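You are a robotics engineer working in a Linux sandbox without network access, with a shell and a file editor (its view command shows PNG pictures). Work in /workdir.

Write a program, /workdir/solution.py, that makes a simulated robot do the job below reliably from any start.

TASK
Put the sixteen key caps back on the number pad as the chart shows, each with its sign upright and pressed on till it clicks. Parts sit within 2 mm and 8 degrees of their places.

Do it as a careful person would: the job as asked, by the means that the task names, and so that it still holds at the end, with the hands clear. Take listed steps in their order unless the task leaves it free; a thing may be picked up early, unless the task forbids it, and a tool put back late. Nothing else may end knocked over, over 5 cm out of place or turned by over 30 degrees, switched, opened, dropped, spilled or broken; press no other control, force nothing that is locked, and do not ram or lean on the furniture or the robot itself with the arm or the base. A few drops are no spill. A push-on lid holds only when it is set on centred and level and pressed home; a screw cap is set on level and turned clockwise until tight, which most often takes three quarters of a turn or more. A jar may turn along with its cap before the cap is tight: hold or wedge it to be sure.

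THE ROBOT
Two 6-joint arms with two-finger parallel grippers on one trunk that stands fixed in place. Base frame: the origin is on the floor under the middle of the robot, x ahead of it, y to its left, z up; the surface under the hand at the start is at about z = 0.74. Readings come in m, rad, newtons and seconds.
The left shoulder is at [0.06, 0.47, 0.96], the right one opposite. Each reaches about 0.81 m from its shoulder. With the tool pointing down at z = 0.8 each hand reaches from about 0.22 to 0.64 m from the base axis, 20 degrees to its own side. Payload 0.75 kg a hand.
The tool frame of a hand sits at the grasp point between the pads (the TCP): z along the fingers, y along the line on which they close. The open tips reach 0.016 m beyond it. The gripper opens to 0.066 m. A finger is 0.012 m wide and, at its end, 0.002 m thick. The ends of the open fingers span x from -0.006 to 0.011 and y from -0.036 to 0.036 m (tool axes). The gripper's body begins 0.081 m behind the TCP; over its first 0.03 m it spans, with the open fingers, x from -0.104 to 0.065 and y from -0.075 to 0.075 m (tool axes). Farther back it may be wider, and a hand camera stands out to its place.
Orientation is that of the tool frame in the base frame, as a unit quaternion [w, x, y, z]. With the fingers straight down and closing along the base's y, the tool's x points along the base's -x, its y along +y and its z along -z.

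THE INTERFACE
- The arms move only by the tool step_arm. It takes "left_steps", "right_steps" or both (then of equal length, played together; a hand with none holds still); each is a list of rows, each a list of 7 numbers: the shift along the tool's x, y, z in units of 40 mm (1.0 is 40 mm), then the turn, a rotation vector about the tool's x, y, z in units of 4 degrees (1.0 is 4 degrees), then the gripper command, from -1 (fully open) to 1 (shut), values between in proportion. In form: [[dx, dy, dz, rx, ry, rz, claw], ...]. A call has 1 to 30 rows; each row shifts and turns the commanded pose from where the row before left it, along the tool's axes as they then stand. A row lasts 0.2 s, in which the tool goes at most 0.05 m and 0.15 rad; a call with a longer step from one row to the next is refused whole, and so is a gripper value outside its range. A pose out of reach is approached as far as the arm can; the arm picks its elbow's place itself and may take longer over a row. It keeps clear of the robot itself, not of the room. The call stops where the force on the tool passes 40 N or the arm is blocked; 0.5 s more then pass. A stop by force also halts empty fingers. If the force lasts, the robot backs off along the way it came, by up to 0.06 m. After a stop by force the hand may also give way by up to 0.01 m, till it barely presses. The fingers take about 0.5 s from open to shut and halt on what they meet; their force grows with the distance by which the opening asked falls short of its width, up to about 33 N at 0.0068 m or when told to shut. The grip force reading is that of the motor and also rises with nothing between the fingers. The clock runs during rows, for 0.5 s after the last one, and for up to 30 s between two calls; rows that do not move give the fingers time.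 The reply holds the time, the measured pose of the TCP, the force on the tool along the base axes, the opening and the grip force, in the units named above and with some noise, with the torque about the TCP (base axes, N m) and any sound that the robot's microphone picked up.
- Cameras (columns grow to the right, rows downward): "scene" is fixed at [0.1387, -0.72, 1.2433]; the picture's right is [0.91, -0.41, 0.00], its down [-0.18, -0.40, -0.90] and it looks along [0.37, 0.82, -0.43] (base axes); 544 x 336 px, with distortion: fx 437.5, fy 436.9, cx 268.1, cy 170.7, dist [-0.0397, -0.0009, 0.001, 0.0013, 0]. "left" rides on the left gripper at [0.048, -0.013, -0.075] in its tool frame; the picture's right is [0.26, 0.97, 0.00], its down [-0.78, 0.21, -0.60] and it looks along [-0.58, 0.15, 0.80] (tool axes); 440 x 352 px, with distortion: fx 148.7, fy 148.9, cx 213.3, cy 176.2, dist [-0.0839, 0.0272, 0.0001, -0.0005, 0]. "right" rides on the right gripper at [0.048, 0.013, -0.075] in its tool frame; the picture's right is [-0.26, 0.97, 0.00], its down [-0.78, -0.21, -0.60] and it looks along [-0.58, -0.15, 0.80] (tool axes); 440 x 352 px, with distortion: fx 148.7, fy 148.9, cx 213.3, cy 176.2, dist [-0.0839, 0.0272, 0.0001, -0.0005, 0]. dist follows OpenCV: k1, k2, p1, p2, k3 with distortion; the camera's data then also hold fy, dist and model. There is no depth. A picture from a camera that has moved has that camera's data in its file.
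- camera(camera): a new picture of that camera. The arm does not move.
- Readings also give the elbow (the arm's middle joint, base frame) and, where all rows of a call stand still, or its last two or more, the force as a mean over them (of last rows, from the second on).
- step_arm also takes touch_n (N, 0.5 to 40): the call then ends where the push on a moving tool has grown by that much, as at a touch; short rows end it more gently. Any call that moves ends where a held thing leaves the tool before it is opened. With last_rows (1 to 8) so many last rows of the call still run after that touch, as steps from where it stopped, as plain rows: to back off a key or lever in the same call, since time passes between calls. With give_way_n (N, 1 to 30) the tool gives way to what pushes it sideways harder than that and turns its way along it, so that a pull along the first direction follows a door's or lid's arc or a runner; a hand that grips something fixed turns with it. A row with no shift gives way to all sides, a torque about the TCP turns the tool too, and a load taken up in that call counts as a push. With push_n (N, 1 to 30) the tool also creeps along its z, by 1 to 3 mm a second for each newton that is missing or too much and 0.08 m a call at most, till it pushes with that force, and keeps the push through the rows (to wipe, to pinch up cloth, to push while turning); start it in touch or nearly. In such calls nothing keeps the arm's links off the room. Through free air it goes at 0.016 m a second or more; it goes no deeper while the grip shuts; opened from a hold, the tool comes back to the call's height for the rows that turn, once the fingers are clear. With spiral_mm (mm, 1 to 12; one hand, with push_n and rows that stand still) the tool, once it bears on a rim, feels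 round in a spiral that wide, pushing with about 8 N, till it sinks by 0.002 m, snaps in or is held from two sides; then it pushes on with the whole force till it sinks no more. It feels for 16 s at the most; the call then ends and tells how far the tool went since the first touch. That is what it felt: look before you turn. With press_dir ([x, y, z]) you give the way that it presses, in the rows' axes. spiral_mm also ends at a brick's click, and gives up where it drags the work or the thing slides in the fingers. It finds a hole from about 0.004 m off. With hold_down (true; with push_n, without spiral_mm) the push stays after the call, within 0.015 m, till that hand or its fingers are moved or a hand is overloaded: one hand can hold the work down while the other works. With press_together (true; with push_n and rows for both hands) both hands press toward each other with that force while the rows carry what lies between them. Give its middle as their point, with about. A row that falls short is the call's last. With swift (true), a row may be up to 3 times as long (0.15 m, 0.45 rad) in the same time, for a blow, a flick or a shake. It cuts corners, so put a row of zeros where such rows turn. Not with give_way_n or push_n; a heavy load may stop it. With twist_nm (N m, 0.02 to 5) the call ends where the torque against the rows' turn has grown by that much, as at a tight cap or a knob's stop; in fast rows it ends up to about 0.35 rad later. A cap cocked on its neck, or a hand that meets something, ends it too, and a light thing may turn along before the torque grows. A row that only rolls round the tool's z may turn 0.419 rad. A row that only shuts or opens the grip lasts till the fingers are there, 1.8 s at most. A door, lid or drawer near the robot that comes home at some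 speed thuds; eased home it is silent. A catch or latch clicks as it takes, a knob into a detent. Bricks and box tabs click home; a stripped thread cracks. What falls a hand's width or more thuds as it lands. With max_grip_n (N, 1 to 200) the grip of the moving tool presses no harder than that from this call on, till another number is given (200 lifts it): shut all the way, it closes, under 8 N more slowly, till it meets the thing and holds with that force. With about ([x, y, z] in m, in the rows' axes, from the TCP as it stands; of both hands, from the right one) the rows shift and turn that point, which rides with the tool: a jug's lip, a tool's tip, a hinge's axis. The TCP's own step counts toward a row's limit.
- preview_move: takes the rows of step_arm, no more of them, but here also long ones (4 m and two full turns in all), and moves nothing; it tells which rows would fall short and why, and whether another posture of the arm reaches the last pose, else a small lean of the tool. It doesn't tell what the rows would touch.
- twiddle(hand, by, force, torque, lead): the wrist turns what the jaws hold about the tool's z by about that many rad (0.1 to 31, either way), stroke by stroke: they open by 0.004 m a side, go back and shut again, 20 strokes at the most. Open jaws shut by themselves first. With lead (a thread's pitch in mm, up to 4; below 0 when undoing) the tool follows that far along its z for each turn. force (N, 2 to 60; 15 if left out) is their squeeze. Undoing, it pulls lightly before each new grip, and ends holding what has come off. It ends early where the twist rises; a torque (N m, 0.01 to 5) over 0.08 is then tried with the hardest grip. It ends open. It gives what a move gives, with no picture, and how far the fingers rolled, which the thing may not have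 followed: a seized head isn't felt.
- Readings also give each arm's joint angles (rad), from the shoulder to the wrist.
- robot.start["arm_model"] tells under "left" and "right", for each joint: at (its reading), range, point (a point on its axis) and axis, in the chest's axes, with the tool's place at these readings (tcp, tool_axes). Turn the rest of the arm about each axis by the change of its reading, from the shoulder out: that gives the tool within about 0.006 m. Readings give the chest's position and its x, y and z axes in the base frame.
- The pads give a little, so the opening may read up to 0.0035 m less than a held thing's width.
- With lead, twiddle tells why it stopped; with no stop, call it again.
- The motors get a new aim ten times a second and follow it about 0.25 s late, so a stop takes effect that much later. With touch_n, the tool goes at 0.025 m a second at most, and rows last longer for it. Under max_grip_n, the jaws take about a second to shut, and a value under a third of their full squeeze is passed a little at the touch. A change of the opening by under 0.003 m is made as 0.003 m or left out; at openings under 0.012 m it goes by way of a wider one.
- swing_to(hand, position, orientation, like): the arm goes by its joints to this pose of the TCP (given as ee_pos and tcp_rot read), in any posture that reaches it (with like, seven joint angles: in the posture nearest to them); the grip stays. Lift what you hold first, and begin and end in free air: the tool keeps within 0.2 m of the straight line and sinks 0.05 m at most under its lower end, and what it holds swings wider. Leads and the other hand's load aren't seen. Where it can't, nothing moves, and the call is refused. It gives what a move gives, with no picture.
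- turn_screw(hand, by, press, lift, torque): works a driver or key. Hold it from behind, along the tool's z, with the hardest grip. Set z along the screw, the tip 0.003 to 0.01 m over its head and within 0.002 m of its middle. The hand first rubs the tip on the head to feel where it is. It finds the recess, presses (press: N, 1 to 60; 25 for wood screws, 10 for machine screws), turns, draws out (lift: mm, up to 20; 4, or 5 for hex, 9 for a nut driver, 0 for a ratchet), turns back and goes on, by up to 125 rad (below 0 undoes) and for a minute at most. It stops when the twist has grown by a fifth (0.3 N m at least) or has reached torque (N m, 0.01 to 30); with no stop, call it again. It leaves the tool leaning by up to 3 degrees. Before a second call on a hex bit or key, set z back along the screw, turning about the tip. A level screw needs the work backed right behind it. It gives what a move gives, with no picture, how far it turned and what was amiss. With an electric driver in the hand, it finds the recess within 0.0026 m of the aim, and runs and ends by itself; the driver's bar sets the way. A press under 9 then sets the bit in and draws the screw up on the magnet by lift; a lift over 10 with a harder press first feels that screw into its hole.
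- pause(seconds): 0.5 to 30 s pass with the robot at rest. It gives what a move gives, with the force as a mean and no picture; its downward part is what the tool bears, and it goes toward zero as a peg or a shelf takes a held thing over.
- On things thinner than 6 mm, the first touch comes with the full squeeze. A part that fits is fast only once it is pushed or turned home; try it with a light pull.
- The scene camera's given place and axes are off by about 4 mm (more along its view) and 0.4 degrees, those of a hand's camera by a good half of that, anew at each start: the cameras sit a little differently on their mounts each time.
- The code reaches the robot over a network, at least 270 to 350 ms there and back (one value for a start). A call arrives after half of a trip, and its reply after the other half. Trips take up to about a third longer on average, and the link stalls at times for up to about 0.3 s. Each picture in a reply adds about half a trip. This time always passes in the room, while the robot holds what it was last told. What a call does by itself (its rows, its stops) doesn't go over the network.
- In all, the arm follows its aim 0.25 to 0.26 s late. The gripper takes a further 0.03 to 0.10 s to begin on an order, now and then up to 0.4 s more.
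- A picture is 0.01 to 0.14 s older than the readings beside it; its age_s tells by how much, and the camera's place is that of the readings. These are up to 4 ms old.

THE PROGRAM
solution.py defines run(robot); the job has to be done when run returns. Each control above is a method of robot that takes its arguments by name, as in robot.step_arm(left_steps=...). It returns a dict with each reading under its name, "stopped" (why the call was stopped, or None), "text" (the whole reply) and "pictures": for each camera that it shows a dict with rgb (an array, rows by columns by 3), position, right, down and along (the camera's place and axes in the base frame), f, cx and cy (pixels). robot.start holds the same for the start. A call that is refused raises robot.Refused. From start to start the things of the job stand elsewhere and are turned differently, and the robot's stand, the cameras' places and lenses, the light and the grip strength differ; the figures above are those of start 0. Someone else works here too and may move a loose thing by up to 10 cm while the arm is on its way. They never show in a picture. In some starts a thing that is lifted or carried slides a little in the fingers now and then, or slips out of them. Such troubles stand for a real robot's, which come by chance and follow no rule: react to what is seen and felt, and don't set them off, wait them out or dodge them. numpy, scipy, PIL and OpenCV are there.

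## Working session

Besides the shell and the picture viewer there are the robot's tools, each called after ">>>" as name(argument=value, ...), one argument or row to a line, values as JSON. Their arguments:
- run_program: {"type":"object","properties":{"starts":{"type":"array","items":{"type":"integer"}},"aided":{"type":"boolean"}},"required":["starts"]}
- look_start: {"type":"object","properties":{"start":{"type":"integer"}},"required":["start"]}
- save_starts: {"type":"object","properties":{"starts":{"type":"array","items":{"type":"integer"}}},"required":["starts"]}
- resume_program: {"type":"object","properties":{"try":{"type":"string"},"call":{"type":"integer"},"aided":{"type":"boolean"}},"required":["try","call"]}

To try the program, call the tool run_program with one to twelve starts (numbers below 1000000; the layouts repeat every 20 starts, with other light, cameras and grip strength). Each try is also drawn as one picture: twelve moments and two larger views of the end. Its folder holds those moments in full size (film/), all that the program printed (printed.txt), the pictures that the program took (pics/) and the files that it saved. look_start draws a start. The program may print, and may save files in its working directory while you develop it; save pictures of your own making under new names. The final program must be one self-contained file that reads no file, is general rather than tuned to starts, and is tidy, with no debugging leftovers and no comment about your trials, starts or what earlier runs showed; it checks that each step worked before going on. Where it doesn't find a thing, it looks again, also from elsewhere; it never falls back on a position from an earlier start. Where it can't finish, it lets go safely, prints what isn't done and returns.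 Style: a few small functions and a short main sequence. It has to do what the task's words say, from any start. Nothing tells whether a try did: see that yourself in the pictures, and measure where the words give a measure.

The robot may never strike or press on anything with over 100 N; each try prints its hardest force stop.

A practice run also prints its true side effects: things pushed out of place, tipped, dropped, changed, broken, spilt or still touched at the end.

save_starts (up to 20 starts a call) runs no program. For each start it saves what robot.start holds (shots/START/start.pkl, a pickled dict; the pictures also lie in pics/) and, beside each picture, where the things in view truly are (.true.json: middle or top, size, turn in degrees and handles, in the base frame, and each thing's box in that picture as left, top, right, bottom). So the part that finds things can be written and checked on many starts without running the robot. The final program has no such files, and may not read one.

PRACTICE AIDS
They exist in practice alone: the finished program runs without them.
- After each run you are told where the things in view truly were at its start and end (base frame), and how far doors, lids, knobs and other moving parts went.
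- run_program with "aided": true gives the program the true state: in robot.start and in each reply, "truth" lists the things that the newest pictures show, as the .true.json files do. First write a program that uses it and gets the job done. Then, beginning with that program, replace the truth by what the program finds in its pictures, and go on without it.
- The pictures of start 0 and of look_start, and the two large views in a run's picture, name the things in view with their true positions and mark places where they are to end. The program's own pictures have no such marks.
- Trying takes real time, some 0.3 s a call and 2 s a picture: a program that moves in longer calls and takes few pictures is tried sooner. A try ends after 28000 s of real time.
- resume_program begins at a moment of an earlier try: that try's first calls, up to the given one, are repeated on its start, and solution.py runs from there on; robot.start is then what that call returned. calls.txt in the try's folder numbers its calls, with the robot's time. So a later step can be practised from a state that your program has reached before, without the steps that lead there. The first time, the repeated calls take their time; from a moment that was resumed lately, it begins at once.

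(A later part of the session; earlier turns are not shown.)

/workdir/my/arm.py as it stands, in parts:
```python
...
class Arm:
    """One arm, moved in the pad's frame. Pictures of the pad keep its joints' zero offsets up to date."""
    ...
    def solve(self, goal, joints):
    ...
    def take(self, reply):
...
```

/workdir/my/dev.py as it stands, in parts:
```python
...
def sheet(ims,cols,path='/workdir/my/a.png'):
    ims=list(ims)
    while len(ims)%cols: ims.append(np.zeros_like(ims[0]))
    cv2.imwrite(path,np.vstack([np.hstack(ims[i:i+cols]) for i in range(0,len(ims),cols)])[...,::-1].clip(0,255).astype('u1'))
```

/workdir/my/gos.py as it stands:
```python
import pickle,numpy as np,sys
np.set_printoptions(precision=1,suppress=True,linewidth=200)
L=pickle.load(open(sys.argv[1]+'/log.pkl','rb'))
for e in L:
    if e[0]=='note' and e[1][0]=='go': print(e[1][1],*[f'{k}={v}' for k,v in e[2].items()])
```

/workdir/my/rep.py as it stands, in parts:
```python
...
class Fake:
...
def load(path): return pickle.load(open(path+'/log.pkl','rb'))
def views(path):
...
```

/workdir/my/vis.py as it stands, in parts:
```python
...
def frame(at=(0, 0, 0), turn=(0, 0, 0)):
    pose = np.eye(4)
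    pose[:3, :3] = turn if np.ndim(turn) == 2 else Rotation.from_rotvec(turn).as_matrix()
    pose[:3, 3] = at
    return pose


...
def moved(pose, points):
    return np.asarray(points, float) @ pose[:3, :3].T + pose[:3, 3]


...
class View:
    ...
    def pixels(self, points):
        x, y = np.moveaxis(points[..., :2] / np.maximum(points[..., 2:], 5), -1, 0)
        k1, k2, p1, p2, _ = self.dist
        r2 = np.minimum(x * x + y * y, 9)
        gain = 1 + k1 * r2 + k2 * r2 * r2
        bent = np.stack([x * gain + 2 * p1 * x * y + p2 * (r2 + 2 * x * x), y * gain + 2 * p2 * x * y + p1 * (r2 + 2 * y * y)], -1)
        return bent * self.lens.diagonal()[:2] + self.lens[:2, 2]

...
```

```bash
cd /workdir/my && cat > pads.py <<'EOF'
from rep import *
n=0
for e in load(sys.argv[1]):
    n+=e[0] in('camera','step_arm','swing_to','pause')
    if e[0]=='note' and e[1][0]=='pad' and 'd' in e[2]: print(n,e[2]['d'],round(e[2]['fit'],2),e[2]['n'])
EOF
python pads.py ../runs/012_start0 | head -50; cut -c1-170 ../runs/012_start1/notes.txt | head -90
```

```text
9 [-1.07 -0.1   0.76 -0.42  0.4  -0.14] 0.87 509
11 [ 0.02 -0.37 -0.29 -0.1   0.11  0.  ] 0.92 381
14 [0.73 3.15 0.83 0.61 0.09 0.26] 0.89 510
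16 [-0.17 -0.06 -0.31  0.34  0.13  0.23] 0.97 387
18 [0. 0. 0. 0. 0. 0.] 0.0 42
25 [0. 0. 0. 0. 0. 0.] 0.0 44
34 [ 0.6   1.05 -0.54  0.42 -0.12  0.05] 0.94 639
37 [-0.02 -0.17 -0.55 -0.13 -0.01 -0.04] 0.93 342
44 [-0.18 -0.39  0.26 -0.34  0.14  0.07] 0.92 366
46 [0. 0. 0. 0. 0. 0.] 0.0 29
60 [0. 0. 0. 0. 0. 0.] 0.0 29
69 [0. 0. 0. 0. 0. 0.] 0.0 29
75 [0. 0. 0. 0. 0. 0.] 0.0 29
85 [ 1.46 -0.25  1.22  0.22 -2.46 -0.31] 0.91 547
87 [ 2.98  0.32 -1.01 -0.22 -1.91 -0.19] 0.93 733
99 [ 1.65  0.14  1.84 -0.04 -1.67 -0.11] 0.93 775
101 [0. 0. 0. 0. 0. 0.] 0.0 29
105 [0. 0. 0. 0. 0. 0.] 0.0 29
111 [0. 0. 0. 0. 0. 0.] 0.0 29
115 [0. 0. 0. 0. 0. 0.] 0.0 29
118 [0. 0. 0. 0. 0. 0.] 0.0 29
128 [ 0.48 -1.42  0.75 -0.17 -1.25 -0.35] 0.91 506
131 [ 3.23 -1.06  2.59 -0.1  -2.46 -0.46] 0.86 501
139 [ 1.47 -0.12  3.15 -0.04 -1.89 -0.23] 0.9 473
146 [ 0.96  0.54  1.26  0.16 -1.66 -0.15] 0.86 604
149 [ 1.61 -0.08  2.14 -0.26 -1.23 -0.24] 0.91 579
156 [ 1.29  0.31  2.8  -0.02 -0.98  0.05] 0.92 657
158 [ 0.45 -0.34  3.96  0.72 -1.12 -0.23] 0.88 291
172 [-0.9  -0.29  0.15  0.93 -0.57  0.04] 0.81 283
181 [-2.5  -0.56 -1.38  0.18  1.6   0.16] 0.92 479
183 [ 1.94 -2.7  -2.97  0.12  1.09 -0.69] 0.86 465
192 [-0.31  0.5  -0.91  0.46  0.86 -0.26] 0.87 484
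194 [-1.44  1.81  1.68  0.21  0.71  1.04] 0.92 557
209 [-0.76  0.53 -0.3   0.26  1.39  0.4 ] 0.92 629
211 [-0.33  0.34 -0.62  0.21  0.79 -0.04] 0.9 382
218 [-0.56  0.66  0.08  0.09  0.6   0.21] 0.91 360
220 [-0.8  -0.4   0.48  0.33  0.25  0.29] 0.89 448
234 [-0.41  0.38 -0.25  0.25  0.23  0.28] 0.91 464
240 [-1.16 -0.37  2.08  1.3   0.39 -0.02] 0.88 505
252 [-0.48  5.52  0.34  3.03  0.97  1.13] 0.87 633
254 [ 0.85  1.95 -3.52  2.48  0.7   0.51] 0.82 558
259 [-1.45  3.62  1.59  2.24  0.75  0.51] 0.84 578
261 [-2.38  2.75  5.01  1.99  0.95  0.52] 0.89 471
270 [-1.01  1.4   0.14  1.56  1.01  0.39] 0.87 454
277 [-1.14  0.47 -0.11  1.27  0.76 -0.  ] 0.88 426
287 [-0.48  0.76 -0.26  0.94  0.6  -0.09] 0.89 472
296 [-0.64  0.54 -0.51  0.79  0.46  0.  ] 0.89 462
319 [ 1.44 -0.54  0.84  0.55 -0.39  0.15] 0.84 504
321 [0. 0. 0. 0. 0. 0.] 0.0 44
326 [0. 0. 0. 0. 0. 0.] 0.0 44
[3] fingers d=[-1.65 -1.47  3.32 -0.   -0.01 -0.01] fit=1.0
[3] pad w=[522.04 -54.23 747.34  -0.99   0.51   0.3 ] fit=0.95
[6] fingers d=[ 1.25  3.23 -2.4   0.08  0.01 -0.12] fit=1.0
[6] pad w=[519.67 -39.27 742.08  -1.91   1.93   2.83] fit=0.95
[9] survey -100 -130 2 * 6 1 3 7 6
[11] survey -35 -140 2 * 6 1 3 7 Enter 4 8
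[14] survey -100 130 2 * 6 1 3 7 Enter 4 8 9 0 + 5 - 14
[16] survey -35 140 2 * 6 1 3 7 Enter 4 8 9 0 + 5 - Del / 16
[18] cap / d=[-0.14 -0.19  0.    0.    0.    0.98] at=[ 62.4  142.47  10.     0.     0.    -2.97] fit=0.88 score=0.98 arm=left lean=30
[26] shut opening=14.5 tip=[-0.27 -1.2  -3.95] width=18.0
[28] held d=[ 0.75  0.09 -0.03  0.04 -0.47 -0.3 ] fit=1.0 opening=14.5
[30] down at=[ 0.43 -0.99 -0.21 -0.42 -0.19 -0.44] F=1.9
[37] cap * d=[ 0.45 -0.03  0.    0.    0.    0.41] at=[   0.07 -142.07   10.      0.      0.      4.81] fit=0.9 score=0.97 arm=right lean=30
[42] shut opening=13.9 tip=[ 0.6   0.06 -3.11] width=18.0
[44] held d=[ 0.82 -0.1  -0.03 -0.04 -0.09 -0.25] fit=1.0 opening=13.9
[46] held d=[-0.01 -0.08 -0.02 -0.03 -0.09 -0.19] fit=0.96 opening=13.9
[55] press * 0 start=[ 0.82 -1.71 28.52] at=[ 2.01  1.32 34.31] F=2.2 clicked=False
[57] held d=[-0.   -0.06 -0.01 -0.02 -0.09 -0.1 ] fit=0.96 opening=13.9
[59] press * 0 start=[ 0.19  0.08 26.4 ] at=[ 1.39  2.08 34.16] F=2.7 clicked=False
[61] held d=[ 1.49  0.01  0.02  0.01 -0.17 -0.05] fit=0.68 opening=13.9
[70] press * 0 start=[-0.7  -0.23 26.72] at=[ 1.06  2.7  34.96] F=1.9 clicked=False
[72] held d=[ 1.24  0.01  0.02  0.01 -0.28 -0.04] fit=0.67 opening=13.9
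[75] press * 0 start=[-0.02  0.13 27.05] at=[ 1.61  0.89 32.98] F=4.1 clicked=False
[76] press * 5 start=[-0.02  0.13 27.05] at=[ 2.32  0.1  32.37] F=7.5 clicked=False
[77] press * 11 start=[-0.02  0.13 27.05] at=[ 2.7  -0.66 29.17] F=13.3 clicked=True
[81] seated * d=[ 0.13 -0.04 -0.02 -0.02 -0.01 -1.04] fit=1.0 score=[0.96 0.73 0.2  0.54]
[83] cap - d=[0.65 0.45 0.   0.   0.   0.19] at=[-66.72  88.23  10.     0.     0.    13.45] fit=0.93 score=0.84 arm=right lean=30
[86] shut opening=14.7 tip=[-0.75  0.45 -4.62] width=18.0
[88] held d=[-0.01 -0.04  0.01 -0.01  0.08 -0.11] fit=1.0 opening=14.5
[90] held d=[ 0.18 -0.07  0.   -0.03 -0.09 -0.1 ] fit=0.92 opening=14.5
[99] press - 0 start=[-0.17  0.49 27.01] at=[ 0.83 -0.38 31.01] F=2.0 clicked=False
[100] press - 5 start=[-0.17  0.49 27.01] at=[ 0.81 -0.08 30.4 ] F=6.2 clicked=False
[101] press - 11 start=[-0.17  0.49 27.01] at=[ 1.01 -0.17 29.3 ] F=12.3 clicked=True
[105] seated - d=[-0.02 -0.04 -0.01 -0.   -0.01  0.44] fit=0.97 score=[0.91 0.88 0.82 0.87]
[108] cap + d=[-1.24  0.14  0.    0.    0.    0.38] at=[-65.27 142.27  10.     0.     0.     5.11] fit=0.8 score=0.97 arm=left lean=30
[114] shut opening=14.3 tip=[-0.33  0.58 -3.84] width=18.0
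[116] held d=[ 0.15  0.03 -0.01  0.03 -1.02 -0.53] fit=0.87 opening=14.3
[118] down at=[-0.3  -0.26 -0.51  0.06  0.03 -0.35] F=3.6
[125] cap + d=[ 0.79 -0.24  0.    0.    0.   -0.52] at=[-84.62  73.99  10.     0.     0.    -0.23] fit=0.92 score=0.97 arm=right lean=30
[130] shut opening=14.3 tip=[-1.41 -0.68 -3.9 ] width=18.0
[132] held d=[-0.26 -0.01  0.04 -0.02 -1.18  0.91] fit=0.98 opening=14.3
[134] held d=[ 0.28  0.07 -0.02  0.03 -0.03 -0.16] fit=0.98 opening=14.3
[143] press + 0 start=[ 0.3   0.14 27.63] at=[ 2.35 -0.   35.07] F=3.9 clicked=False
[145] held d=[-0.01  0.01 -0.03  0.02 -0.02 -0.16] fit=0.73 opening=14.3
[154] press + 0 start=[-0.7   0.17 25.76] at=[ 0.1  -0.04 31.56] F=2.4 clicked=False
[155] press + 5 start=[-0.7   0.17 25.76] at=[ 0.95  0.45 31.4 ] F=6.9 clicked=False
[156] press + 11 start=[-0.7   0.17 25.76] at=[ 0.84 -0.04 30.1 ] F=13.0 clicked=True
[160] seated + d=[-0.12  0.1  -0.01 -0.    0.03 -0.38] fit=0.74 score=[ 0.95 -1.    0.92 -1.  ]
[162] cap 1 d=[-0.87  0.08  0.    0.    0.   -1.35] at=[ -63.65 -144.17   10.      0.      0.      3.81] fit=1.0 score=0.95 arm=right lean=30
[168] shut opening=14.7 tip=[-0.1   0.9  -3.62] width=18.0
[170] held d=[ 1.2   0.02  0.06  0.02 -0.15 -0.04] fit=0.96 opening=14.7
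[172] held d=[-0.21  0.02  0.03  0.01  0.09  0.04] fit=0.77 opening=14.5
[181] press 1 0 start=[ 1.04  0.8  27.33] at=[ 1.13  2.37 35.45] F=1.7 clicked=False
[183] held d=[ 0.11 -0.01  0.02 -0.   -0.01  0.08] fit=1.0 opening=14.5
[192] press 1 0 start=[ 0.92  1.29 27.41] at=[-0.54  0.59 31.84] F=2.5 clicked=False
[193] press 1 5 start=[ 0.92  1.29 27.41] at=[-0.16 -0.47 29.54] F=5.5 clicked=False
[194] press 1 11 start=[ 0.92  1.29 27.41] at=[ 0.14 -0.16 28.54] F=9.6 clicked=True
[198] seated 1 d=[ 0.13  0.    0.02 -0.   -0.04 -0.17] fit=0.97 score=[ 0.96 -0.08  0.82 -0.09]
[200] cap 2 d=[-0.43  0.03  0.    0.    0.    0.94] at=[  2.29 -91.77  10.     0.     0.    11.57] fit=0.93 score=0.96 arm=right lean=30
[205] shut opening=15.1 tip=[-1.84 -0.07 -4.02] width=18.0
[207] held d=[ 0.49  0.08  0.1   0.04 -0.18 -0.14] fit=1.0 opening=15.1
[209] held d=[-0.25  0.07  0.07  0.03  0.07 -0.22] fit=0.85 opening=15.1
[218] press 2 0 start=[-0.16 -2.22 26.16] at=[ 0.59  0.17 31.41] F=2.5 clicked=False
[219] press 2 5 start=[-0.16 -2.22 26.16] at=[ 0.59  0.46 31.31] F=6.0 clicked=False
[220] press 2 11 start=[-0.16 -2.22 26.16] at=[ 0.8   0.53 31.21] F=13.2 clicked=False
[221] press 2 20 start=[-0.16 -2.22 26.16] at=[ 0.88  0.48 31.09] F=23.2 clicked=False
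[223] held d=[-0.12  0.02  0.04  0.01 -0.15 -0.13] fit=0.89 opening=15.1
[225] press 2 0 start=[ 0.17  0.4  26.51] at=[ 0.32  0.64 31.09] F=3.5 clicked=False
[226] press 2 5 start=[ 0.17  0.4  26.51] at=[ 0.53  0.58 30.99] F=6.8 clicked=False
[227] press 2 11 start=[ 0.17  0.4  26.51] at=[ 0.63  0.58 30.89] F=15.0 clicked=False
[228] press 2 20 start=[ 0.17  0.4  26.51] at=[-0.17  0.11 27.85] F=20.2 clicked=True
[232] seated 2 d=[-0.95 -1.11  0.    0.01 -0.   -2.71] fit=0.88 score=[ 0.97 -0.07  0.78 -0.06]
[234] forget at=[  -2.68 -197.03] fit=0.18
[234] forget at=[-67.8  -90.44] fit=0.34
[236] cap 3 d=[ 0.88 -0.06  0.    0.    0.    0.06] at=[-56.   -91.9   10.     0.     0.    12.68] fit=0.98 score=0.95 arm=right lean=30
[239] shut opening=13.7 tip=[-1.94 -2.31 -5.61] width=18.0
[241] held d=[-0.7  -0.07 -0.03 -0.03 -0.13  0.24] fit=0.62 opening=13.7
[243] held d=[ 0.03 -0.09 -0.05 -0.04 -0.15  0.  ] fit=0.72 opening=13.7
[252] press 3 0 start=[ 0.76  1.06 27.3 ] at=[ 1.27  1.5  36.41] F=7.9 clicked=False
[254] held d=[-0.74 -0.13 -0.1  -0.05  0.01 -0.36] fit=0.7 opening=13.7
[257] press 3 0 start=[ 0.01 -0.48 26.79] at=[ 1.73  1.38 36.63] F=6.2 clicked=False
[259] held d=[-0.07 -0.12 -0.09 -0.05 -0.1  -0.2 ] fit=0.81 opening=13.7
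[262] press 3 0 start=[-0.04  0.36 26.51] at=[ 0.88  1.38 36.35] F=7.0 clicked=False
[264] held d=[ 0.08 -0.09 -0.07 -0.04 -0.2  -0.12] fit=0.73 opening=13.7
[267] press 3 0 start=[ 0.18  0.35 26.19] at=[ 1.02  1.05 36.2 ] F=8.8 clicked=False
[269] held d=[-0.   -0.07 -0.06 -0.03 -0.27 -0.07] fit=0.73 opening=13.7
[278] press 3 0 start=[ 0.6   1.4  28.29] at=[ 2.12  1.02 36.18] F=5.3 clicked=False
[282] down at=[0.3  0.92 1.12 0.11 0.08 0.27] F=2.9
[288] forget at=[  66.61 -141.31] fit=0.33
[290] cap 4 d=[ 0.42 -1.02  0.    0.    0.    0.38] at=[  80.39 -140.09   10.      0.      0.     -6.5 ] fit=1.0 score=0.93 arm=right lean=30
```

```bash
cd /workdir/my && cat > heard.py <<'EOF'
from rep import *
n=0
for e in load(sys.argv[1]):
    if e[0] in('camera','step_arm','swing_to','pause'):
        n+=1
        if e[2].get('heard'): print(n,e[0],e[2]['heard'],e[2]['time'],{k:(len(v) if k.endswith('steps') else '') for k,v in e[1].items()})
EOF
python heard.py ../runs/012_start0; python heard.py ../runs/012_start1; python gos.py ../runs/012_start0 | sed -n 24,75p | cut -c1-200
```

```text
74 step_arm snap 112.1 {'right_steps': 3}
177 step_arm snap 247.9 {'right_steps': 1}
205 step_arm snap 284.7 {'right_steps': 1}
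239 step_arm snap 327.3 {'right_steps': 3}
351 step_arm snap 461.7 {'right_steps': 1}
397 step_arm snap 528.4 {'right_steps': 1}
77 step_arm snap 114.9 {'right_steps': 1}
101 step_arm snap 146.3 {'right_steps': 1}
156 step_arm snap 225.5 {'right_steps': 1}
194 step_arm snap 274.3 {'right_steps': 1}
228 step_arm snap 318.0 {'right_steps': 1}
nudge miss=[ 0.5 -1.   0.7] dq=[ 1.2  1.1  0.3  0.8 -2.2  0.2] err=[ 2.2  1.8 -0.2 -3.3 -1.3  2.5] lag=[-3.9  8.9  8.8 -4.3  2.7  2.5] q=[ 0.6  0.7  1.7 -0.7  0.5 -2. ]
nudge miss=[ 0.1 -0.4  0.3] dq=[-1.6 -1.6  0.2 -0.4  2.1  0.6] err=[ 1.4  0.9  0.3 -6.6 -0.8  6.9] lag=[ 5.9 33.8  9.3 -3.8 -2.8  0.9] q=[ 0.6  0.7  1.7 -0.7  0.5 -2. ]
right miss=[ 0.1 -0.7 -0. ] dq=[   0.   -85.3   -1.9   99.9   69.8 -112.7] err=[ 0.8 -0.3  1.5 -2.9 -4.3  1.2] lag=[ 0.7 32.6 19.5 -3.4 -6.3  7.2] q=[ 0.6  0.6  1.7 -0.6  0.5 -2.1]
right miss=[0.4 3.  4. ] dq=[ -0.   17.7   3.8  -6.7 -19.4  11.5] err=[-4.3 -1.3 14.4  3.5 -8.4 -1.7] lag=[-4.3  7.2 14.4  9.5 -4.4 -7.7] q=[ 0.8  1.   0.9 -0.4  1.  -2.1]
nudge miss=[-0.2 -0.   1.8] dq=[ 1.9 -3.8 -1.1  1.4 -8.6  1.3] err=[-0.6  5.4 -5.1  2.1  1.1  7.6] lag=[-5.1 44.  12.9  1.6  5.1 -0.5] q=[ 0.8  1.   0.9 -0.4  0.9 -2.1]
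nudge miss=[-0.7 -0.2 -1.8] dq=[ 0.7 -3.2  0.1 -0.6  3.7 -2.1] err=[ 0.4 -1.1 -2.9 -2.9  2.7  2.2] lag=[-4.7 42.8  6.1  3.1  0.7  8.2] q=[ 0.8  1.   0.9 -0.4  0.9 -2.1]
nudge miss=[0.1 1.3 0.5] dq=[ 0.6  2.8 -0.   0.1  0.6 -1.4] err=[-0.5  0.7  0.  -1.7  4.1 -2.2] lag=[-5.2  9.2  9.   1.1  2.1  6. ] q=[ 0.8  1.   0.9 -0.4  1.  -2.1]
nudge miss=[ 0.5 -0.2  1.7] dq=[ 0.8 -0.4 -0.5  0.7 -3.5 -0.1] err=[-1.1  0.9  2.3  6.3 -4.1 -1.6] lag=[-6.4 24.5 11.3  5.8 -0.1 -1.6] q=[ 0.8  1.   0.9 -0.4  0.9 -2.1]
nudge miss=[1.  0.4 2. ] dq=[-0.4 -2.4 -0.2 -1.3  1.2 -0.8] err=[ 1.1  6.4 -8.   2.  10.2 -8.1] lag=[ 1.1 45.   1.   8.   8.2 -2.1] q=[ 0.8  1.   0.9 -0.4  1.  -2.1]
nudge miss=[ 0.1 -0.5 -0.7] dq=[-0.7 -2.7 -0.4 -0.7 -1.9  1.3] err=[ 0.6 -3.1  4.9 -1.5 -5.2  0.9] lag=[ 5.1 41.9 13.9  6.5  3.  -5.1] q=[ 0.8  1.   0.9 -0.4  1.  -2.1]
nudge miss=[-0.3  0.8  0.4] dq=[-0.6  1.1 -0.1 -0.3  0.6  1.2] err=[-1.   1.  -1.3  0.1  2.4  5. ] lag=[ 4.1  9.5  7.7  2.8  0.4 -1. ] q=[ 0.8  1.   0.9 -0.4  1.  -2.1]
nudge miss=[-0.5  0.9 -0.8] dq=[ 1.1 -0.4 -0.2  0.3 -0.9 -0.8] err=[-0.8  0.7 -4.2 -0.4  6.4 -0.8] lag=[-5.3 24.2  4.8  2.3 10.4  5.2] q=[ 0.8  1.   0.9 -0.4  1.  -2.1]
right miss=[0.2 0.6 1.1] dq=[  1.9  -8.2  -6.4   2.9  23.  -11.2] err=[-0.9  2.1 -1.7  3.   3.   1.5] lag=[-5.4 40.7 16.3  2.5  1.   7.5] q=[ 0.8  1.   0.9 -0.4  1.  -2.1]
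nudge miss=[-0.3 -1.1  0.3] dq=[ 0.2  0.7 -0.5 -0.2 -4.2 -0.5] err=[ -0.1  -1.2   4.5   0.  -10.1  -0.4] lag=[-0.1  7.3 13.5  2.8 -6.1 -0.4] q=[ 0.8  1.   0.9 -0.4  1.  -2.1]
nudge miss=[0.9 0.8 2.5] dq=[-0.3 -1.   0.3 -0.1  5.2 -0.1] err=[ 0.6  6.3 -6.   1.1  8.4  1.1] lag=[ 0.6 44.9  3.   3.8  2.4  1.1] q=[ 0.8  1.   0.9 -0.4  1.  -2.1]
nudge miss=[ 0.5  0.1 -0.5] dq=[-0.1 -3.4 -0.3 -0.6 -2.  -0.7] err=[ 0.2 -1.2  0.1  1.9  3.  -5. ] lag=[ 0.2 43.7  9.1  7.9  7.   1. ] q=[ 0.8  1.   0.9 -0.4  1.  -2.1]
nudge miss=[-0.3  0.3  2.1] dq=[-0.6  1.2 -0.4 -0.5 -2.9  0.7] err=[ 0.5  4.4 -0.5 -5.8 -2.3  2.1] lag=[ 5.  12.9  8.5  2.1  4.7 -3.9] q=[ 0.8  1.   0.9 -0.4  1.  -2.1]
nudge miss=[-0.2  0.6  0.8] dq=[ 0.6 -3.8  0.2  1.6  3.1  0.9] err=[-1.  -0.1  3.1 -0.9 -3.1  4.4] lag=[-5.5 38.4 12.1 -1.4 -5.1 -1.6] q=[ 0.8  1.   0.9 -0.4  1.  -2.1]
nudge miss=[-0.1  0.3  0.4] dq=[ 0.7 -1.3 -0.1  0.8  0.1 -0.6] err=[-0.6  0.3  0.6  0.3 -0.9  2.4] lag=[-6.  38.9  9.6 -1.1  0.1  8.4] q=[ 0.8  1.   0.9 -0.4  1.  -2.1]
right miss=[-0.1 -0.3  1. ] dq=[  0.2  -3.3 -10.1  10.3  28.   -8.3] err=[ 0.5  5.  -6.7  0.1  4.  -3.2] lag=[ 0.  43.6 11.3 -0.4  2.   2.8] q=[ 0.8  1.   0.9 -0.4  1.  -2.1]
right miss=[1.6 1.1 6.6] dq=[  1.4 -13.5   4.9   0.8   8.4  -6.8] err=[ -0.7   2.7  16.1   0.3 -15.6   0. ] lag=[ -4.8  41.3  16.1   1.4 -17.6   6. ] q=[ 0.8  1.   0.8 -0.4  1.  -2.1]
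nudge miss=[1.5 1.  4.6] dq=[-0.3 -8.9 -0.5  0.5 -0.4  1.2] err=[ 0.3  4.8  4.6  0.6 -2.2  7.4] lag=[ 0.3 47.  13.6  3.3 -1.2  1.4] q=[ 0.8  1.   0.9 -0.4  1.  -2.1]
nudge miss=[-0.2 -1.3  0.1] dq=[-0.5 -6.6 -0.6 -1.1 -1.8 -1.2] err=[ 1.2  0.9 -0.2 -1.6 -5.3 -2.8] lag=[ 5.7 47.9 17.8  4.4 -1.3  3.2] q=[ 0.8  1.   0.9 -0.4  1.  -2.1]
nudge miss=[0.2 1.4 0.8] dq=[-0.8 -0.7  0.2  0.2  5.3  0.4] err=[-1.1  1.4 -1.4  0.8  5.5  1.1] lag=[ 4.6 49.3  7.6  3.6  3.5  1.1] q=[ 0.8  1.   0.9 -0.4  1.  -2.1]
nudge miss=[-0.2  0.5  0.1] dq=[ 0.8 -0.7 -0.6  0.7 -3.7 -0.5] err=[-1.4  0.6 -1.8  3.   2.1 -3.9] lag=[-5.9 49.9 16.2  2.5  6.1  2.1] q=[ 0.8  1.   0.9 -0.4  1.  -2.1]
nudge miss=[ 0.2 -0.1  0.5] dq=[ 0.6  0.  -0.2  0.5 -0.5 -0.1] err=[-0.4 -1.5  4.5  0.9 -4.9  3.4] lag=[-6.3 22.1 13.5  0.4 -3.9  3.4] q=[ 0.8  1.   0.9 -0.4  1.  -2.1]
right miss=[-1.7 -1.8 -1.7] dq=[  0.  -25.9  -5.1   9.4  28.1 -16.1] err=[ -0.2   4.3 -13.    1.8   1.1  -2.3] lag=[-0.2 42.9  5.   1.3 -0.9  3.7] q=[ 0.8  1.   0.9 -0.4  1.  -2.2]
right miss=[0.9 0.7 2.4] dq=[ 14.7 -43.3  90.5 -18.3 -30.1  38. ] err=[ 1.1 -1.  10.9 -6.2 -7.7  9.5] lag=[-3.4 37.1 10.9 -0.2 -3.7  3.5] q=[ 0.8  1.   0.9 -0.4  1.  -2.1]
right miss=[-0.8 -1.9  0.2] dq=[230.4 -48.4  92.7 -48.  -63.6  19.6] err=[ 0.7  4.4 -6.  -3.2 -4.5 -6.2] lag=[-3.8 12.9 12.   2.8 -0.5 -0.2] q=[ 1.   0.9  1.  -0.5  0.9 -2.1]
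right miss=[-1.  -0.4  0.1] dq=[ -0.   28.5  -1.7 -11.4 -23.6  17.1] err=[ 0.   5.  -9.1 -2.8  5.3 -0.8] lag=[ 0.  13.5  8.9  3.2  9.3 -6.8] q=[ 1.   1.   1.  -0.5  0.8 -2.1]
nudge miss=[0.4 2.  2.7] dq=[1.1 0.7 0.5 1.8 2.7 0.4] err=[-1.1  0.8  6.8 -1.1 -2.2  3.1] lag=[-5.6  9.3  6.8 -1.6 -4.2  3.1] q=[ 1.   1.   1.  -0.5  0.9 -2.1]
nudge miss=[ 0.3 -0.3  1.8] dq=[ 0.6 -3.6 -0.5  0.1 -4.8 -0.2] err=[ 0.8  4.7 -2.9 -1.3 -0.5 -1.3] lag=[-4.8 42.9 15.1  1.5  3.5 -1.3] q=[ 1.   1.   1.  -0.5  0.8 -2.1]
nudge miss=[-0.3 -1.3 -3.2] dq=[-0.3 -3.4  0.4  0.5  3.4  0.4] err=[-0.3 -5.4  0.2  2.9 -1.8 -0.9] lag=[-0.3 37.5  9.2  2.4 -3.8 -0.9] q=[ 1.   1.   1.  -0.5  0.8 -2.1]
nudge miss=[ 0.3 -0.2 -1. ] dq=[-0.4  4.9  0.2 -0.2  1.  -0.2] err=[ 0.6 -0.6 -2.7  1.8  4.6 -1.2] lag=[ 0.6  7.9  6.3  4.6  0.8 -1.2] q=[ 1.   1.   1.  -0.5  0.9 -2.1]
nudge miss=[0.6 0.7 2.4] dq=[-0.6  1.8 -0.1 -0.6 -1.7 -0.2] err=[ 0.4  3.4  0.7 -0.9  0.5  0.3] lag=[ 4.9 11.3  9.7  5.1  4.5  0.3] q=[ 1.   1.   1.  -0.5  0.9 -2.1]
nudge miss=[0.6 1.  2.5] dq=[-0.3 -3.6 -0.1 -0.2 -1.   0.1] err=[ 0.5  4.3 -1.1 -0.7  3.3 -0. ] lag=[ 0.5 42.6  7.9  2.1  7.7 -0. ] q=[ 1.   1.   1.  -0.5  0.9 -2.1]
nudge miss=[-0.5 -1.  -0.7] dq=[-0.2 -3.7 -0.2  0.  -1.7  0.2] err=[-0.9 -0.9 -0.   1.8 -5.3 -1.9] lag=[-0.9 41.7  9.   4.5  2.4 -1.9] q=[ 1.   1.   1.  -0.5  0.8 -2.1]
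nudge miss=[1.1 0.7 0.8] dq=[0.3 0.4 0.6 0.6 4.2 0.1] err=[-0.  -1.   2.8  5.3  2.1 -4. ] lag=[-0.  22.3  2.8  4.8  0.1 -4. ] q=[ 1.   1.   1.  -0.5  0.9 -2.1]
right miss=[0.7 0.7 1.3] dq=[  0.  -68.7  -2.4  27.8  62.8 -43.3] err=[ 0.3 -0.5  4.9 -0.2 -1.6 -0.5] lag=[ 0.3 37.6 22.9 -0.7 -3.6  5.5] q=[ 1.   1.   1.  -0.5  0.9 -2.1]
right miss=[0.2 0.1 0.1] dq=[ -0.   19.6   3.   -9.3 -20.   14.1] err=[ 1.5  0.5  0.3 -5.8  1.4  4.8] lag=[ 1.5  9.   0.3  0.2  5.4 -1.2] q=[ 0.8  0.9  1.  -0.5  0.9 -2.1]
nudge miss=[-0.3 -0.2 -0.6] dq=[ 0.   1.6 -0.2  0.  -2.8 -0.8] err=[-0.1 -0.1 -1.6  0.6  0.5 -2.4] lag=[-0.1  8.4  7.4  3.3  4.8  3.6] q=[ 0.8  0.9  1.  -0.5  0.9 -2.1]
right miss=[-0.2  0.5  0.8] dq=[-0.5 -2.9  1.7  6.8  3.  -4.5] err=[ 0.4  4.2 -6.1 -1.9  7.8 -1.5] lag=[ 1.9 42.  -6.1 -2.4  5.8  4.5] q=[ 0.8  0.9  1.  -0.5  0.8 -2.1]
nudge miss=[0.  0.5 0.7] dq=[ 0.2  0.8 -0.4  0.6 -4.1  0.8] err=[-0.5  0.2  2.1 -1.1 -1.5  3.8] lag=[-0.5  8.7 11.1 -2.5  3.9 -2.2] q=[ 0.8  0.9  1.  -0.5  0.9 -2.1]
nudge miss=[0.2 0.6 0.3] dq=[ 0.4 -1.1 -0.1  0.3 -0.8 -0.4] err=[-0.4  1.1 -2.5  2.4  4.9  1.4] lag=[-0.4 39.   6.5  5.1  8.9  1.4] q=[ 0.8  0.9  1.  -0.5  0.9 -2.1]
nudge miss=[-0.2  0.1 -0.2] dq=[ 0.3 -0.1 -0.2 -0.4 -2.1 -1.3] err=[-0.4 -0.7  0.9 -0.2 -1.   0.3] lag=[-0.4 22.5  9.9  2.5  7.9  6.3] q=[ 0.8  0.9  1.  -0.5  0.9 -2.1]
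right miss=[0.  0.8 1.4] dq=[ 0.5 -3.3  1.   9.4 12.6 -7.7] err=[-0.4  4.6 -5.4  1.2  7.4 -3.5] lag=[-1.8 42.4 -2.2  0.7  5.4  2.5] q=[ 0.8  0.9  1.  -0.5  0.9 -2.1]
nudge miss=[-0.3 -0.1 -0. ] dq=[ 0.1  0.  -0.4  0.3 -4.   0.6] err=[-0.6 -1.1  2.9 -0.6 -5.  -1.5] lag=[-0.6 22.  11.9  2.2 -0.3 -7.5] q=[ 0.8  0.9  1.  -0.5  0.9 -2.1]
right miss=[0.1 0.1 1.5] dq=[ 1.2 -5.3  1.7  2.4 10.1 -7.7] err=[-1.1  1.1  2.5  3.3 -4.9 -2.9] lag=[-4.7 38.9  2.5  2.8 -6.9  3.1] q=[ 0.8  0.9  1.  -0.5  0.9 -2.1]
right miss=[-0.3  0.2  1.4] dq=[ 0.5 -5.1  0.6  5.1 10.8  1.5] err=[-1.1  5.2 -7.   5.3  5.  -2.6] lag=[-2.5 43.  -1.8  4.8  3.  -8.6] q=[ 0.8  0.9  1.  -0.5  0.9 -2.1]
nudge miss=[-0.3  0.3  0. ] dq=[ 0.4 -0.8 -0.1 -0.5 -1.3 -1. ] err=[-0.6  1.  -2.3  0.8  2.3 -2.5] lag=[-0.6 42.8  6.7  6.8  6.3  3.5] q=[ 0.8  1.   1.  -0.5  0.9 -2.1]
right miss=[-0.4  0.1  0.4] dq=[ 0.8 -8.3 12.7  2.   1.3  0.6] err=[-1.1  4.4 -9.2  6.7  8.2 -3.9] lag=[-3.6 42.2 -9.2  6.2  6.5 -6.5] q=[ 0.8  0.9  1.  -0.5  0.9 -2.1]
right miss=[-0.2  1.1 -0.2] dq=[ -0.   62.1   3.2 -27.  -55.1  44.3] err=[-0.2 -3.   6.7 -6.4 -2.5  5. ] lag=[-0.2  5.5 24.7 -0.4  1.5 -1. ] q=[ 1.   0.9  1.1 -0.6  0.9 -1.8]
```

```bash
cd /workdir/my && cat > shots.py <<'EOF'
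from rep import *
V=views(sys.argv[1]); want=list(map(int,sys.argv[2:]))
ims=[]
for v in V:
    if v.call in want:
        c=v.pixels(moved(inv(v.camera),[(0,0,16)]))[0].astype(int)
        x0,y0=np.clip(c-(80,95),0,(280,192))
        im=cv2.resize(v.rgb[y0:y0+160,x0:x0+160],None,fx=2.6,fy=2.6,interpolation=cv2.INTER_CUBIC)
        cv2.putText(im,str(v.call),(4,16),0,.6,(255,255,0),2); ims.append(im)
sheet(ims,3)
EOF
python shots.py ../runs/012_start0 46 60 69 75 85 101 220 240 252
```

```text
(no output)
```

View /workdir/my/a.png

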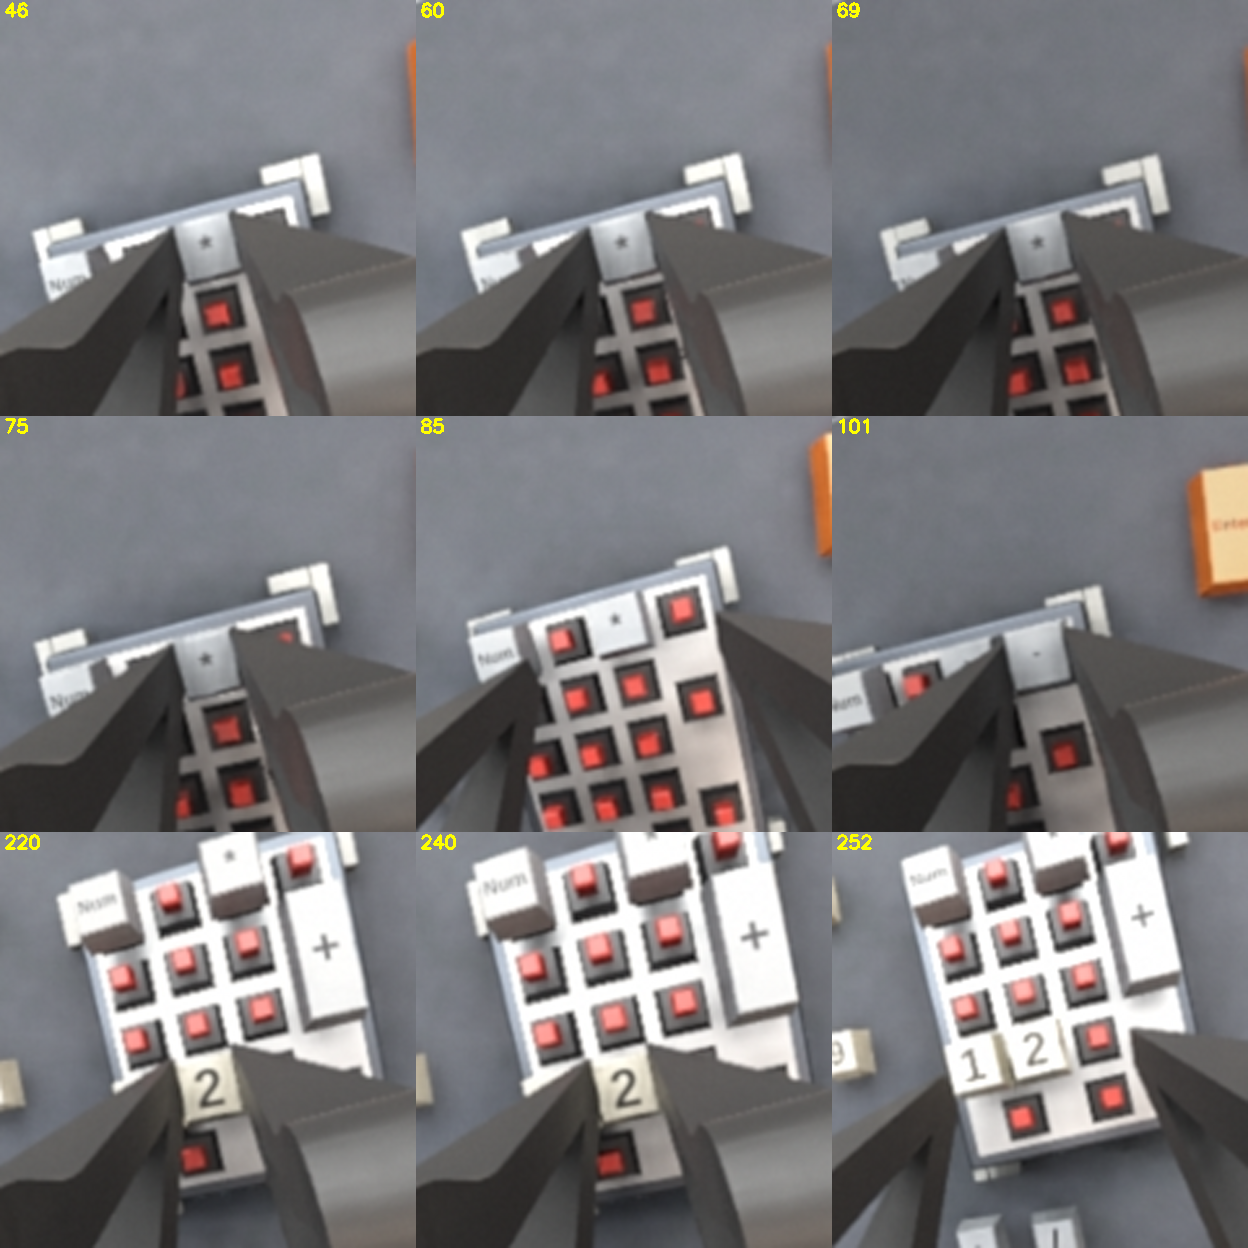

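```bash
cd /workdir/my && cat > sysid.py <<'EOF'
from rep import *
def trace(path,side):
    L=load(path); arm=Arm(Fake(L[0][2]),side); cmd=None; out=[]; n=0; q=arm.joints; qr=None; t=0
    for name,args,r in L[1:]:
        if name not in('camera','step_arm','swing_to','pause'): continue
        n+=1; mine=False; aims=[]
        if name=='swing_to' and args['hand']==side:
            w,x,y,z=args['orientation']; cmd=frame(np.array(args['position'])*1000,Rotation.from_quat((x,y,z,w)).as_matrix()); mine=True; aims=[cmd]
        if name=='step_arm' and side+'_steps' in args and cmd is not None:
            for row in args[side+'_steps']: cmd=cmd@frame(np.array(row[:3])*40,np.radians(row[3:6])*4); aims.append(cmd)
            mine=True
        if name=='camera': continue
        try: arm.take(r)
        except Trouble: pass
        raw=np.array(r[side+'_joint angles'])[arm.used]
        if cmd is not None:
            out.append(dict(n=n,name=name,mine=mine,q=arm.joints.copy(),raw=raw,aim=arm.solve(cmd,arm.joints),rows=len(aims),t=r['time'],F=np.array(r[side+'_contact_force']),pose=arm.read,cmd=cmd))
    return arm,out
if __name__=='__main__':
    arm,T=trace(sys.argv[1],'right')
    np.set_printoptions(precision=1,suppress=True,linewidth=200,formatter={'float':lambda x:'%5.1f'%x})
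    a,b=map(int,sys.argv[2:4])
    for p,e in zip(T,T[1:]):
        if a<=e['n']<=b: print(e['n'],e['name'][:5],e['rows'],'%.1f'%(e['t']-p['t']),'daim',(e['aim']-p['aim'])*1e3,'dq',(e['q']-p['q'])*1e3,'draw',(e['raw']-p['raw'])*1e3,'lag',(e['q']-e['aim'])*1e3)
EOF
python sysid.py ../runs/012_start0 45 82
```

```text
45 step_ 9 3.4 daim [154.0 442.8 -774.4 132.8 415.9 -15.8] dq [149.0 417.5 -779.6 145.7 417.8 -30.7] draw [150.0 421.0 -782.0 143.0 419.0 -28.0] lag [ -4.3   7.2  14.4   9.5  -4.4  -7.7]
47 swing 1 1.8 daim [  2.1 -35.1  -4.7  11.0 -15.4   1.3] dq [  1.3   1.6  -6.2   3.1  -5.8   8.4] draw [  2.0   0.0  -5.0   4.0  -5.0   7.0] lag [ -5.1  44.0  12.9   1.6   5.1  -0.5]
48 swing 1 1.1 daim [  0.7  -3.2   4.0  -5.0  10.8  -8.6] dq [  1.1  -4.3  -2.8  -3.5   6.4   0.2] draw [  0.0  -5.0   0.0  -2.0   3.0   0.0] lag [ -4.7  42.8   6.1   3.1   0.7   8.2]
49 swing 1 1.3 daim [  0.6  37.1  -2.9   0.4   3.3  -1.4] dq [  0.1   3.4  -0.0  -1.6   4.7  -3.7] draw [  0.0   3.0   0.0  -3.0   6.0   0.0] lag [ -5.2   9.2   9.0   1.1   2.1   6.0]
50 swing 1 1.1 daim [  0.8 -14.7  -0.5   2.3  -5.4   5.9] dq [ -0.3   0.6   1.8   7.0  -7.6  -1.7] draw [  0.0   2.0  -2.0   5.0  -6.0  -1.0] lag [ -6.4  24.5  11.3   5.8  -0.1  -1.6]
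51 swing 1 1.1 daim [ -6.7 -16.5   2.2  -1.5   3.2  -8.4] dq [  0.7   4.0  -8.1   0.7  11.5  -8.9] draw [  1.0   0.0   0.0   2.0   6.0  -9.0] lag [  1.1  45.0   1.0   8.0   8.2  -2.1]
52 swing 1 1.0 daim [ -4.1  -2.7  -8.4  -0.7  -1.9   5.2] dq [ -0.0  -5.8   4.5  -2.2  -7.1   2.3] draw [ -1.0  -2.0  -4.0   0.0   0.0   0.0] lag [  5.1  41.9  13.9   6.5   3.0  -5.1]
53 swing 1 1.1 daim [ -0.6  34.5   4.8   3.5   5.6   2.2] dq [ -1.6   2.2  -1.4  -0.2   3.0   6.2] draw [ -2.0   2.0   0.0   0.0   0.0   5.0] lag [  4.1   9.5   7.7   2.8   0.4  -1.0]
54 swing 1 1.1 daim [  9.6 -14.4  -1.5   0.3  -4.5  -7.8] dq [  0.2   0.3  -4.4  -0.1   5.5  -1.6] draw [  2.0   0.0  -3.0  -2.0   5.0   0.0] lag [ -5.3  24.2   4.8   2.3  10.4   5.2]
55 step_ 1 1.1 daim [  0.6  27.2 -14.0  -0.5 -10.0  11.7] dq [  0.2  10.9  -1.3   1.8 -13.7   1.9] draw [  0.0  10.0   0.0   0.0 -14.0   4.0] lag [ -5.8   7.9  17.5   4.6   6.7  -4.7]
56 step_ 1 1.1 daim [ -0.0  11.3   8.7   6.4   2.7   0.0] dq [  0.6   0.5   0.4  -4.3  -3.8   7.8] draw [  0.0   0.0  -2.0  -2.0  -4.0   3.0] lag [ -5.2  -2.9   9.3  -6.1   0.3   3.1]
57 step_ 1 1.0 daim [  0.0  13.6  10.4   7.7   3.2   0.0] dq [  0.3   3.7  -8.0   0.4   8.8  -0.5] draw [  0.0   6.0  -7.0   2.0   9.0   0.0] lag [ -4.9 -12.9  -9.1 -13.5   5.8   2.6]
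58 step_ 1 1.1 daim [  0.0  20.4  15.6  11.7   4.7   0.0] dq [ -1.1  -2.5   5.0   1.2  -4.7  -2.2] draw [  0.0  -4.0   7.0  -4.0  -7.0   0.0] lag [ -6.0 -35.8 -19.8 -24.1  -3.6   0.3]
59 step_ 3 1.4 daim [  0.4 -82.6 -44.2 -20.7  21.4 -16.9] dq [  1.0  -6.1  -8.1   5.9  26.0  -9.8] draw [  0.0  -7.0  -9.0   9.0  26.0  -9.0] lag [ -5.4  40.7  16.3   2.5   1.0   7.5]
61 swing 1 1.8 daim [ -5.3  30.3  11.4  -0.7 -10.1   8.5] dq [ -0.1  -3.1   8.6  -0.5 -17.2   0.6] draw [  0.0   0.0   4.0   0.0 -10.0  -1.0] lag [ -0.1   7.3  13.5   2.8  -6.1  -0.4]
62 swing 1 1.2 daim [ -0.4 -32.3   4.8  -0.1   5.2  -0.5] dq [  0.3   5.3  -5.7   0.9  13.7   1.0] draw [  0.0   2.0  -2.0   2.0   9.0   0.0] lag [  0.6  44.9   3.0   3.8   2.4   1.1]
63 swing 1 1.0 daim [  0.4  -3.4  -6.4  -2.8  -3.6  -5.6] dq [  0.1  -4.6  -0.2   1.2   1.0  -5.7] draw [  0.0  -3.0   0.0   0.0   0.0  -4.0] lag [  0.2  43.7   9.1   7.9   7.0   1.0]
64 swing 1 1.1 daim [ -4.8  36.4  -0.3  -0.5  -2.9   7.7] dq [ -0.0   5.6  -0.9  -6.3  -5.2   2.8] draw [  0.0   5.0   0.0  -5.0  -6.0   2.0] lag [  5.0  12.9   8.5   2.1   4.7  -3.9]
65 swing 1 1.1 daim [ 10.1 -29.5  -0.3   4.2   9.8   3.0] dq [ -0.4  -3.9   3.3   0.7   0.0   5.3] draw [  0.0  -4.0   2.0   0.0   2.0   7.0] lag [ -5.5  38.4  12.1  -1.4  -5.1  -1.6]
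66 swing 1 1.1 daim [  0.7  -1.4   3.1   0.8  -6.0  -8.2] dq [  0.1  -1.0   0.6   1.1  -0.8   1.8] draw [  0.0   0.0   0.0   1.0   0.0   0.0] lag [ -6.0  38.9   9.6  -1.1   0.1   8.4]
67 step_ 1 1.1 daim [ -6.1  39.8  -9.0  -7.6 -11.7   8.2] dq [ -0.1   6.2  -2.2  -4.6 -14.7  -2.3] draw [  0.0   5.0   0.0  -7.0 -17.0  -2.0] lag [  0.0   5.3  16.5   1.9  -2.8  -2.1]
68 step_ 2 1.3 daim [  0.8 -36.7 -11.7  12.8  27.1 -16.4] dq [  0.7   1.7 -16.9  10.5  32.0 -11.6] draw [  0.0   2.0 -18.0  13.0  33.0 -12.0] lag [  0.0  43.6  11.3  -0.4   2.0   2.8]
70 step_ 1 1.7 daim [ -5.6  44.9  -7.6  -1.8  -8.9   9.8] dq [ -0.1  13.1 -10.3  -0.7  -2.6   1.3] draw [  0.0  12.0 -10.0   0.0  -2.0   2.0] lag [  5.5  11.8   8.5   0.7   8.3  -5.7]
71 step_ 1 1.0 daim [  0.0  11.3   8.6   6.5   2.6   0.0] dq [ -0.6  -0.4   0.7   0.8  -1.4   3.5] draw [  0.0   0.0   0.0   0.0  -2.0   1.0] lag [  4.9   0.1   0.6  -5.0   4.4  -2.3]
72 step_ 1 1.2 daim [ -0.0  13.6  10.4   7.8   3.1   0.0] dq [ -1.0  -4.4   9.9  -0.3 -10.1   0.2] draw [  0.0  -5.0  12.0  -2.0 -12.0   4.0] lag [  3.9 -17.9   0.1 -13.1  -8.8  -2.1]
73 step_ 1 1.1 daim [  0.0  20.4  15.6  11.5   4.8   0.0] dq [ -0.7   2.2  -3.3   2.8   6.0   2.8] draw [ -2.0   4.0  -5.0   3.0   9.0   0.0] lag [  3.2 -36.2 -18.8 -21.8  -7.6   0.6]
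74 step_ 3 1.5 daim [  8.7 -88.3 -13.9 -22.1   2.8 -12.2] dq [  0.7 -10.8  21.0   1.0  -7.2  -6.8] draw [  2.0  -9.0  17.0   2.0  -7.0  -7.0] lag [ -4.8  41.3  16.1   1.4 -17.6   6.0]
76 swing 1 1.7 daim [ -5.4  -8.9   5.2  -0.3 -17.8  12.0] dq [ -0.3  -3.1   2.7   1.7  -1.4   7.4] draw [  0.0  -5.0   4.0   0.0  -2.0  10.0] lag [  0.3  47.0  13.6   3.3  -1.2   1.4]
77 swing 1 1.0 daim [ -4.7  -6.6  -5.0  -3.7  -7.0  -5.8] dq [  0.6  -5.7  -0.8  -2.6  -7.1  -4.0] draw [  0.0  -5.0   0.0  -2.0  -7.0  -5.0] lag [  5.7  47.9  17.8   4.4  -1.3   3.2]
78 swing 1 1.1 daim [ -0.8  -0.7   9.0   1.9   6.1   3.6] dq [ -1.9   0.7  -1.2   1.0  10.9   1.5] draw [ -4.0   0.0   0.0   2.0  11.0   0.0] lag [  4.6  49.3   7.6   3.6   3.5   1.1]
79 swing 1 1.1 daim [  9.9  -0.7 -11.0   4.8  -4.2  -5.4] dq [ -0.6  -0.1  -2.4   3.7  -1.6  -4.5] draw [  0.0  -2.0   0.0   2.0  -6.0   0.0] lag [ -5.9  49.9  16.2   2.5   6.1   2.1]
80 swing 1 1.1 daim [  0.6  26.4   6.9   3.5   4.6   1.9] dq [  0.3  -1.4   4.3   1.4  -5.3   3.2] draw [  2.0   0.0   3.0   2.0  -3.0   0.0] lag [ -6.3  22.1  13.5   0.4  -3.9   3.4]
81 step_ 1 1.1 daim [-11.3  23.1  -5.3  -7.0 -15.4   3.3] dq [ -1.2   6.1   2.1  -7.9 -12.2   2.4] draw [ -2.0   7.0   0.0  -7.0 -11.0   4.0] lag [  3.9   5.0  21.0  -0.5  -0.7   2.4]
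82 step_ 1 1.5 daim [  3.9 -18.6  12.0  -3.3  -1.7   2.4] dq [  0.3   0.7  -0.6  -2.7   3.3   1.0] draw [  0.0   0.0   0.0  -4.0   2.0   0.0] lag [  0.3  24.2   8.4   0.0   4.3   1.0]
```

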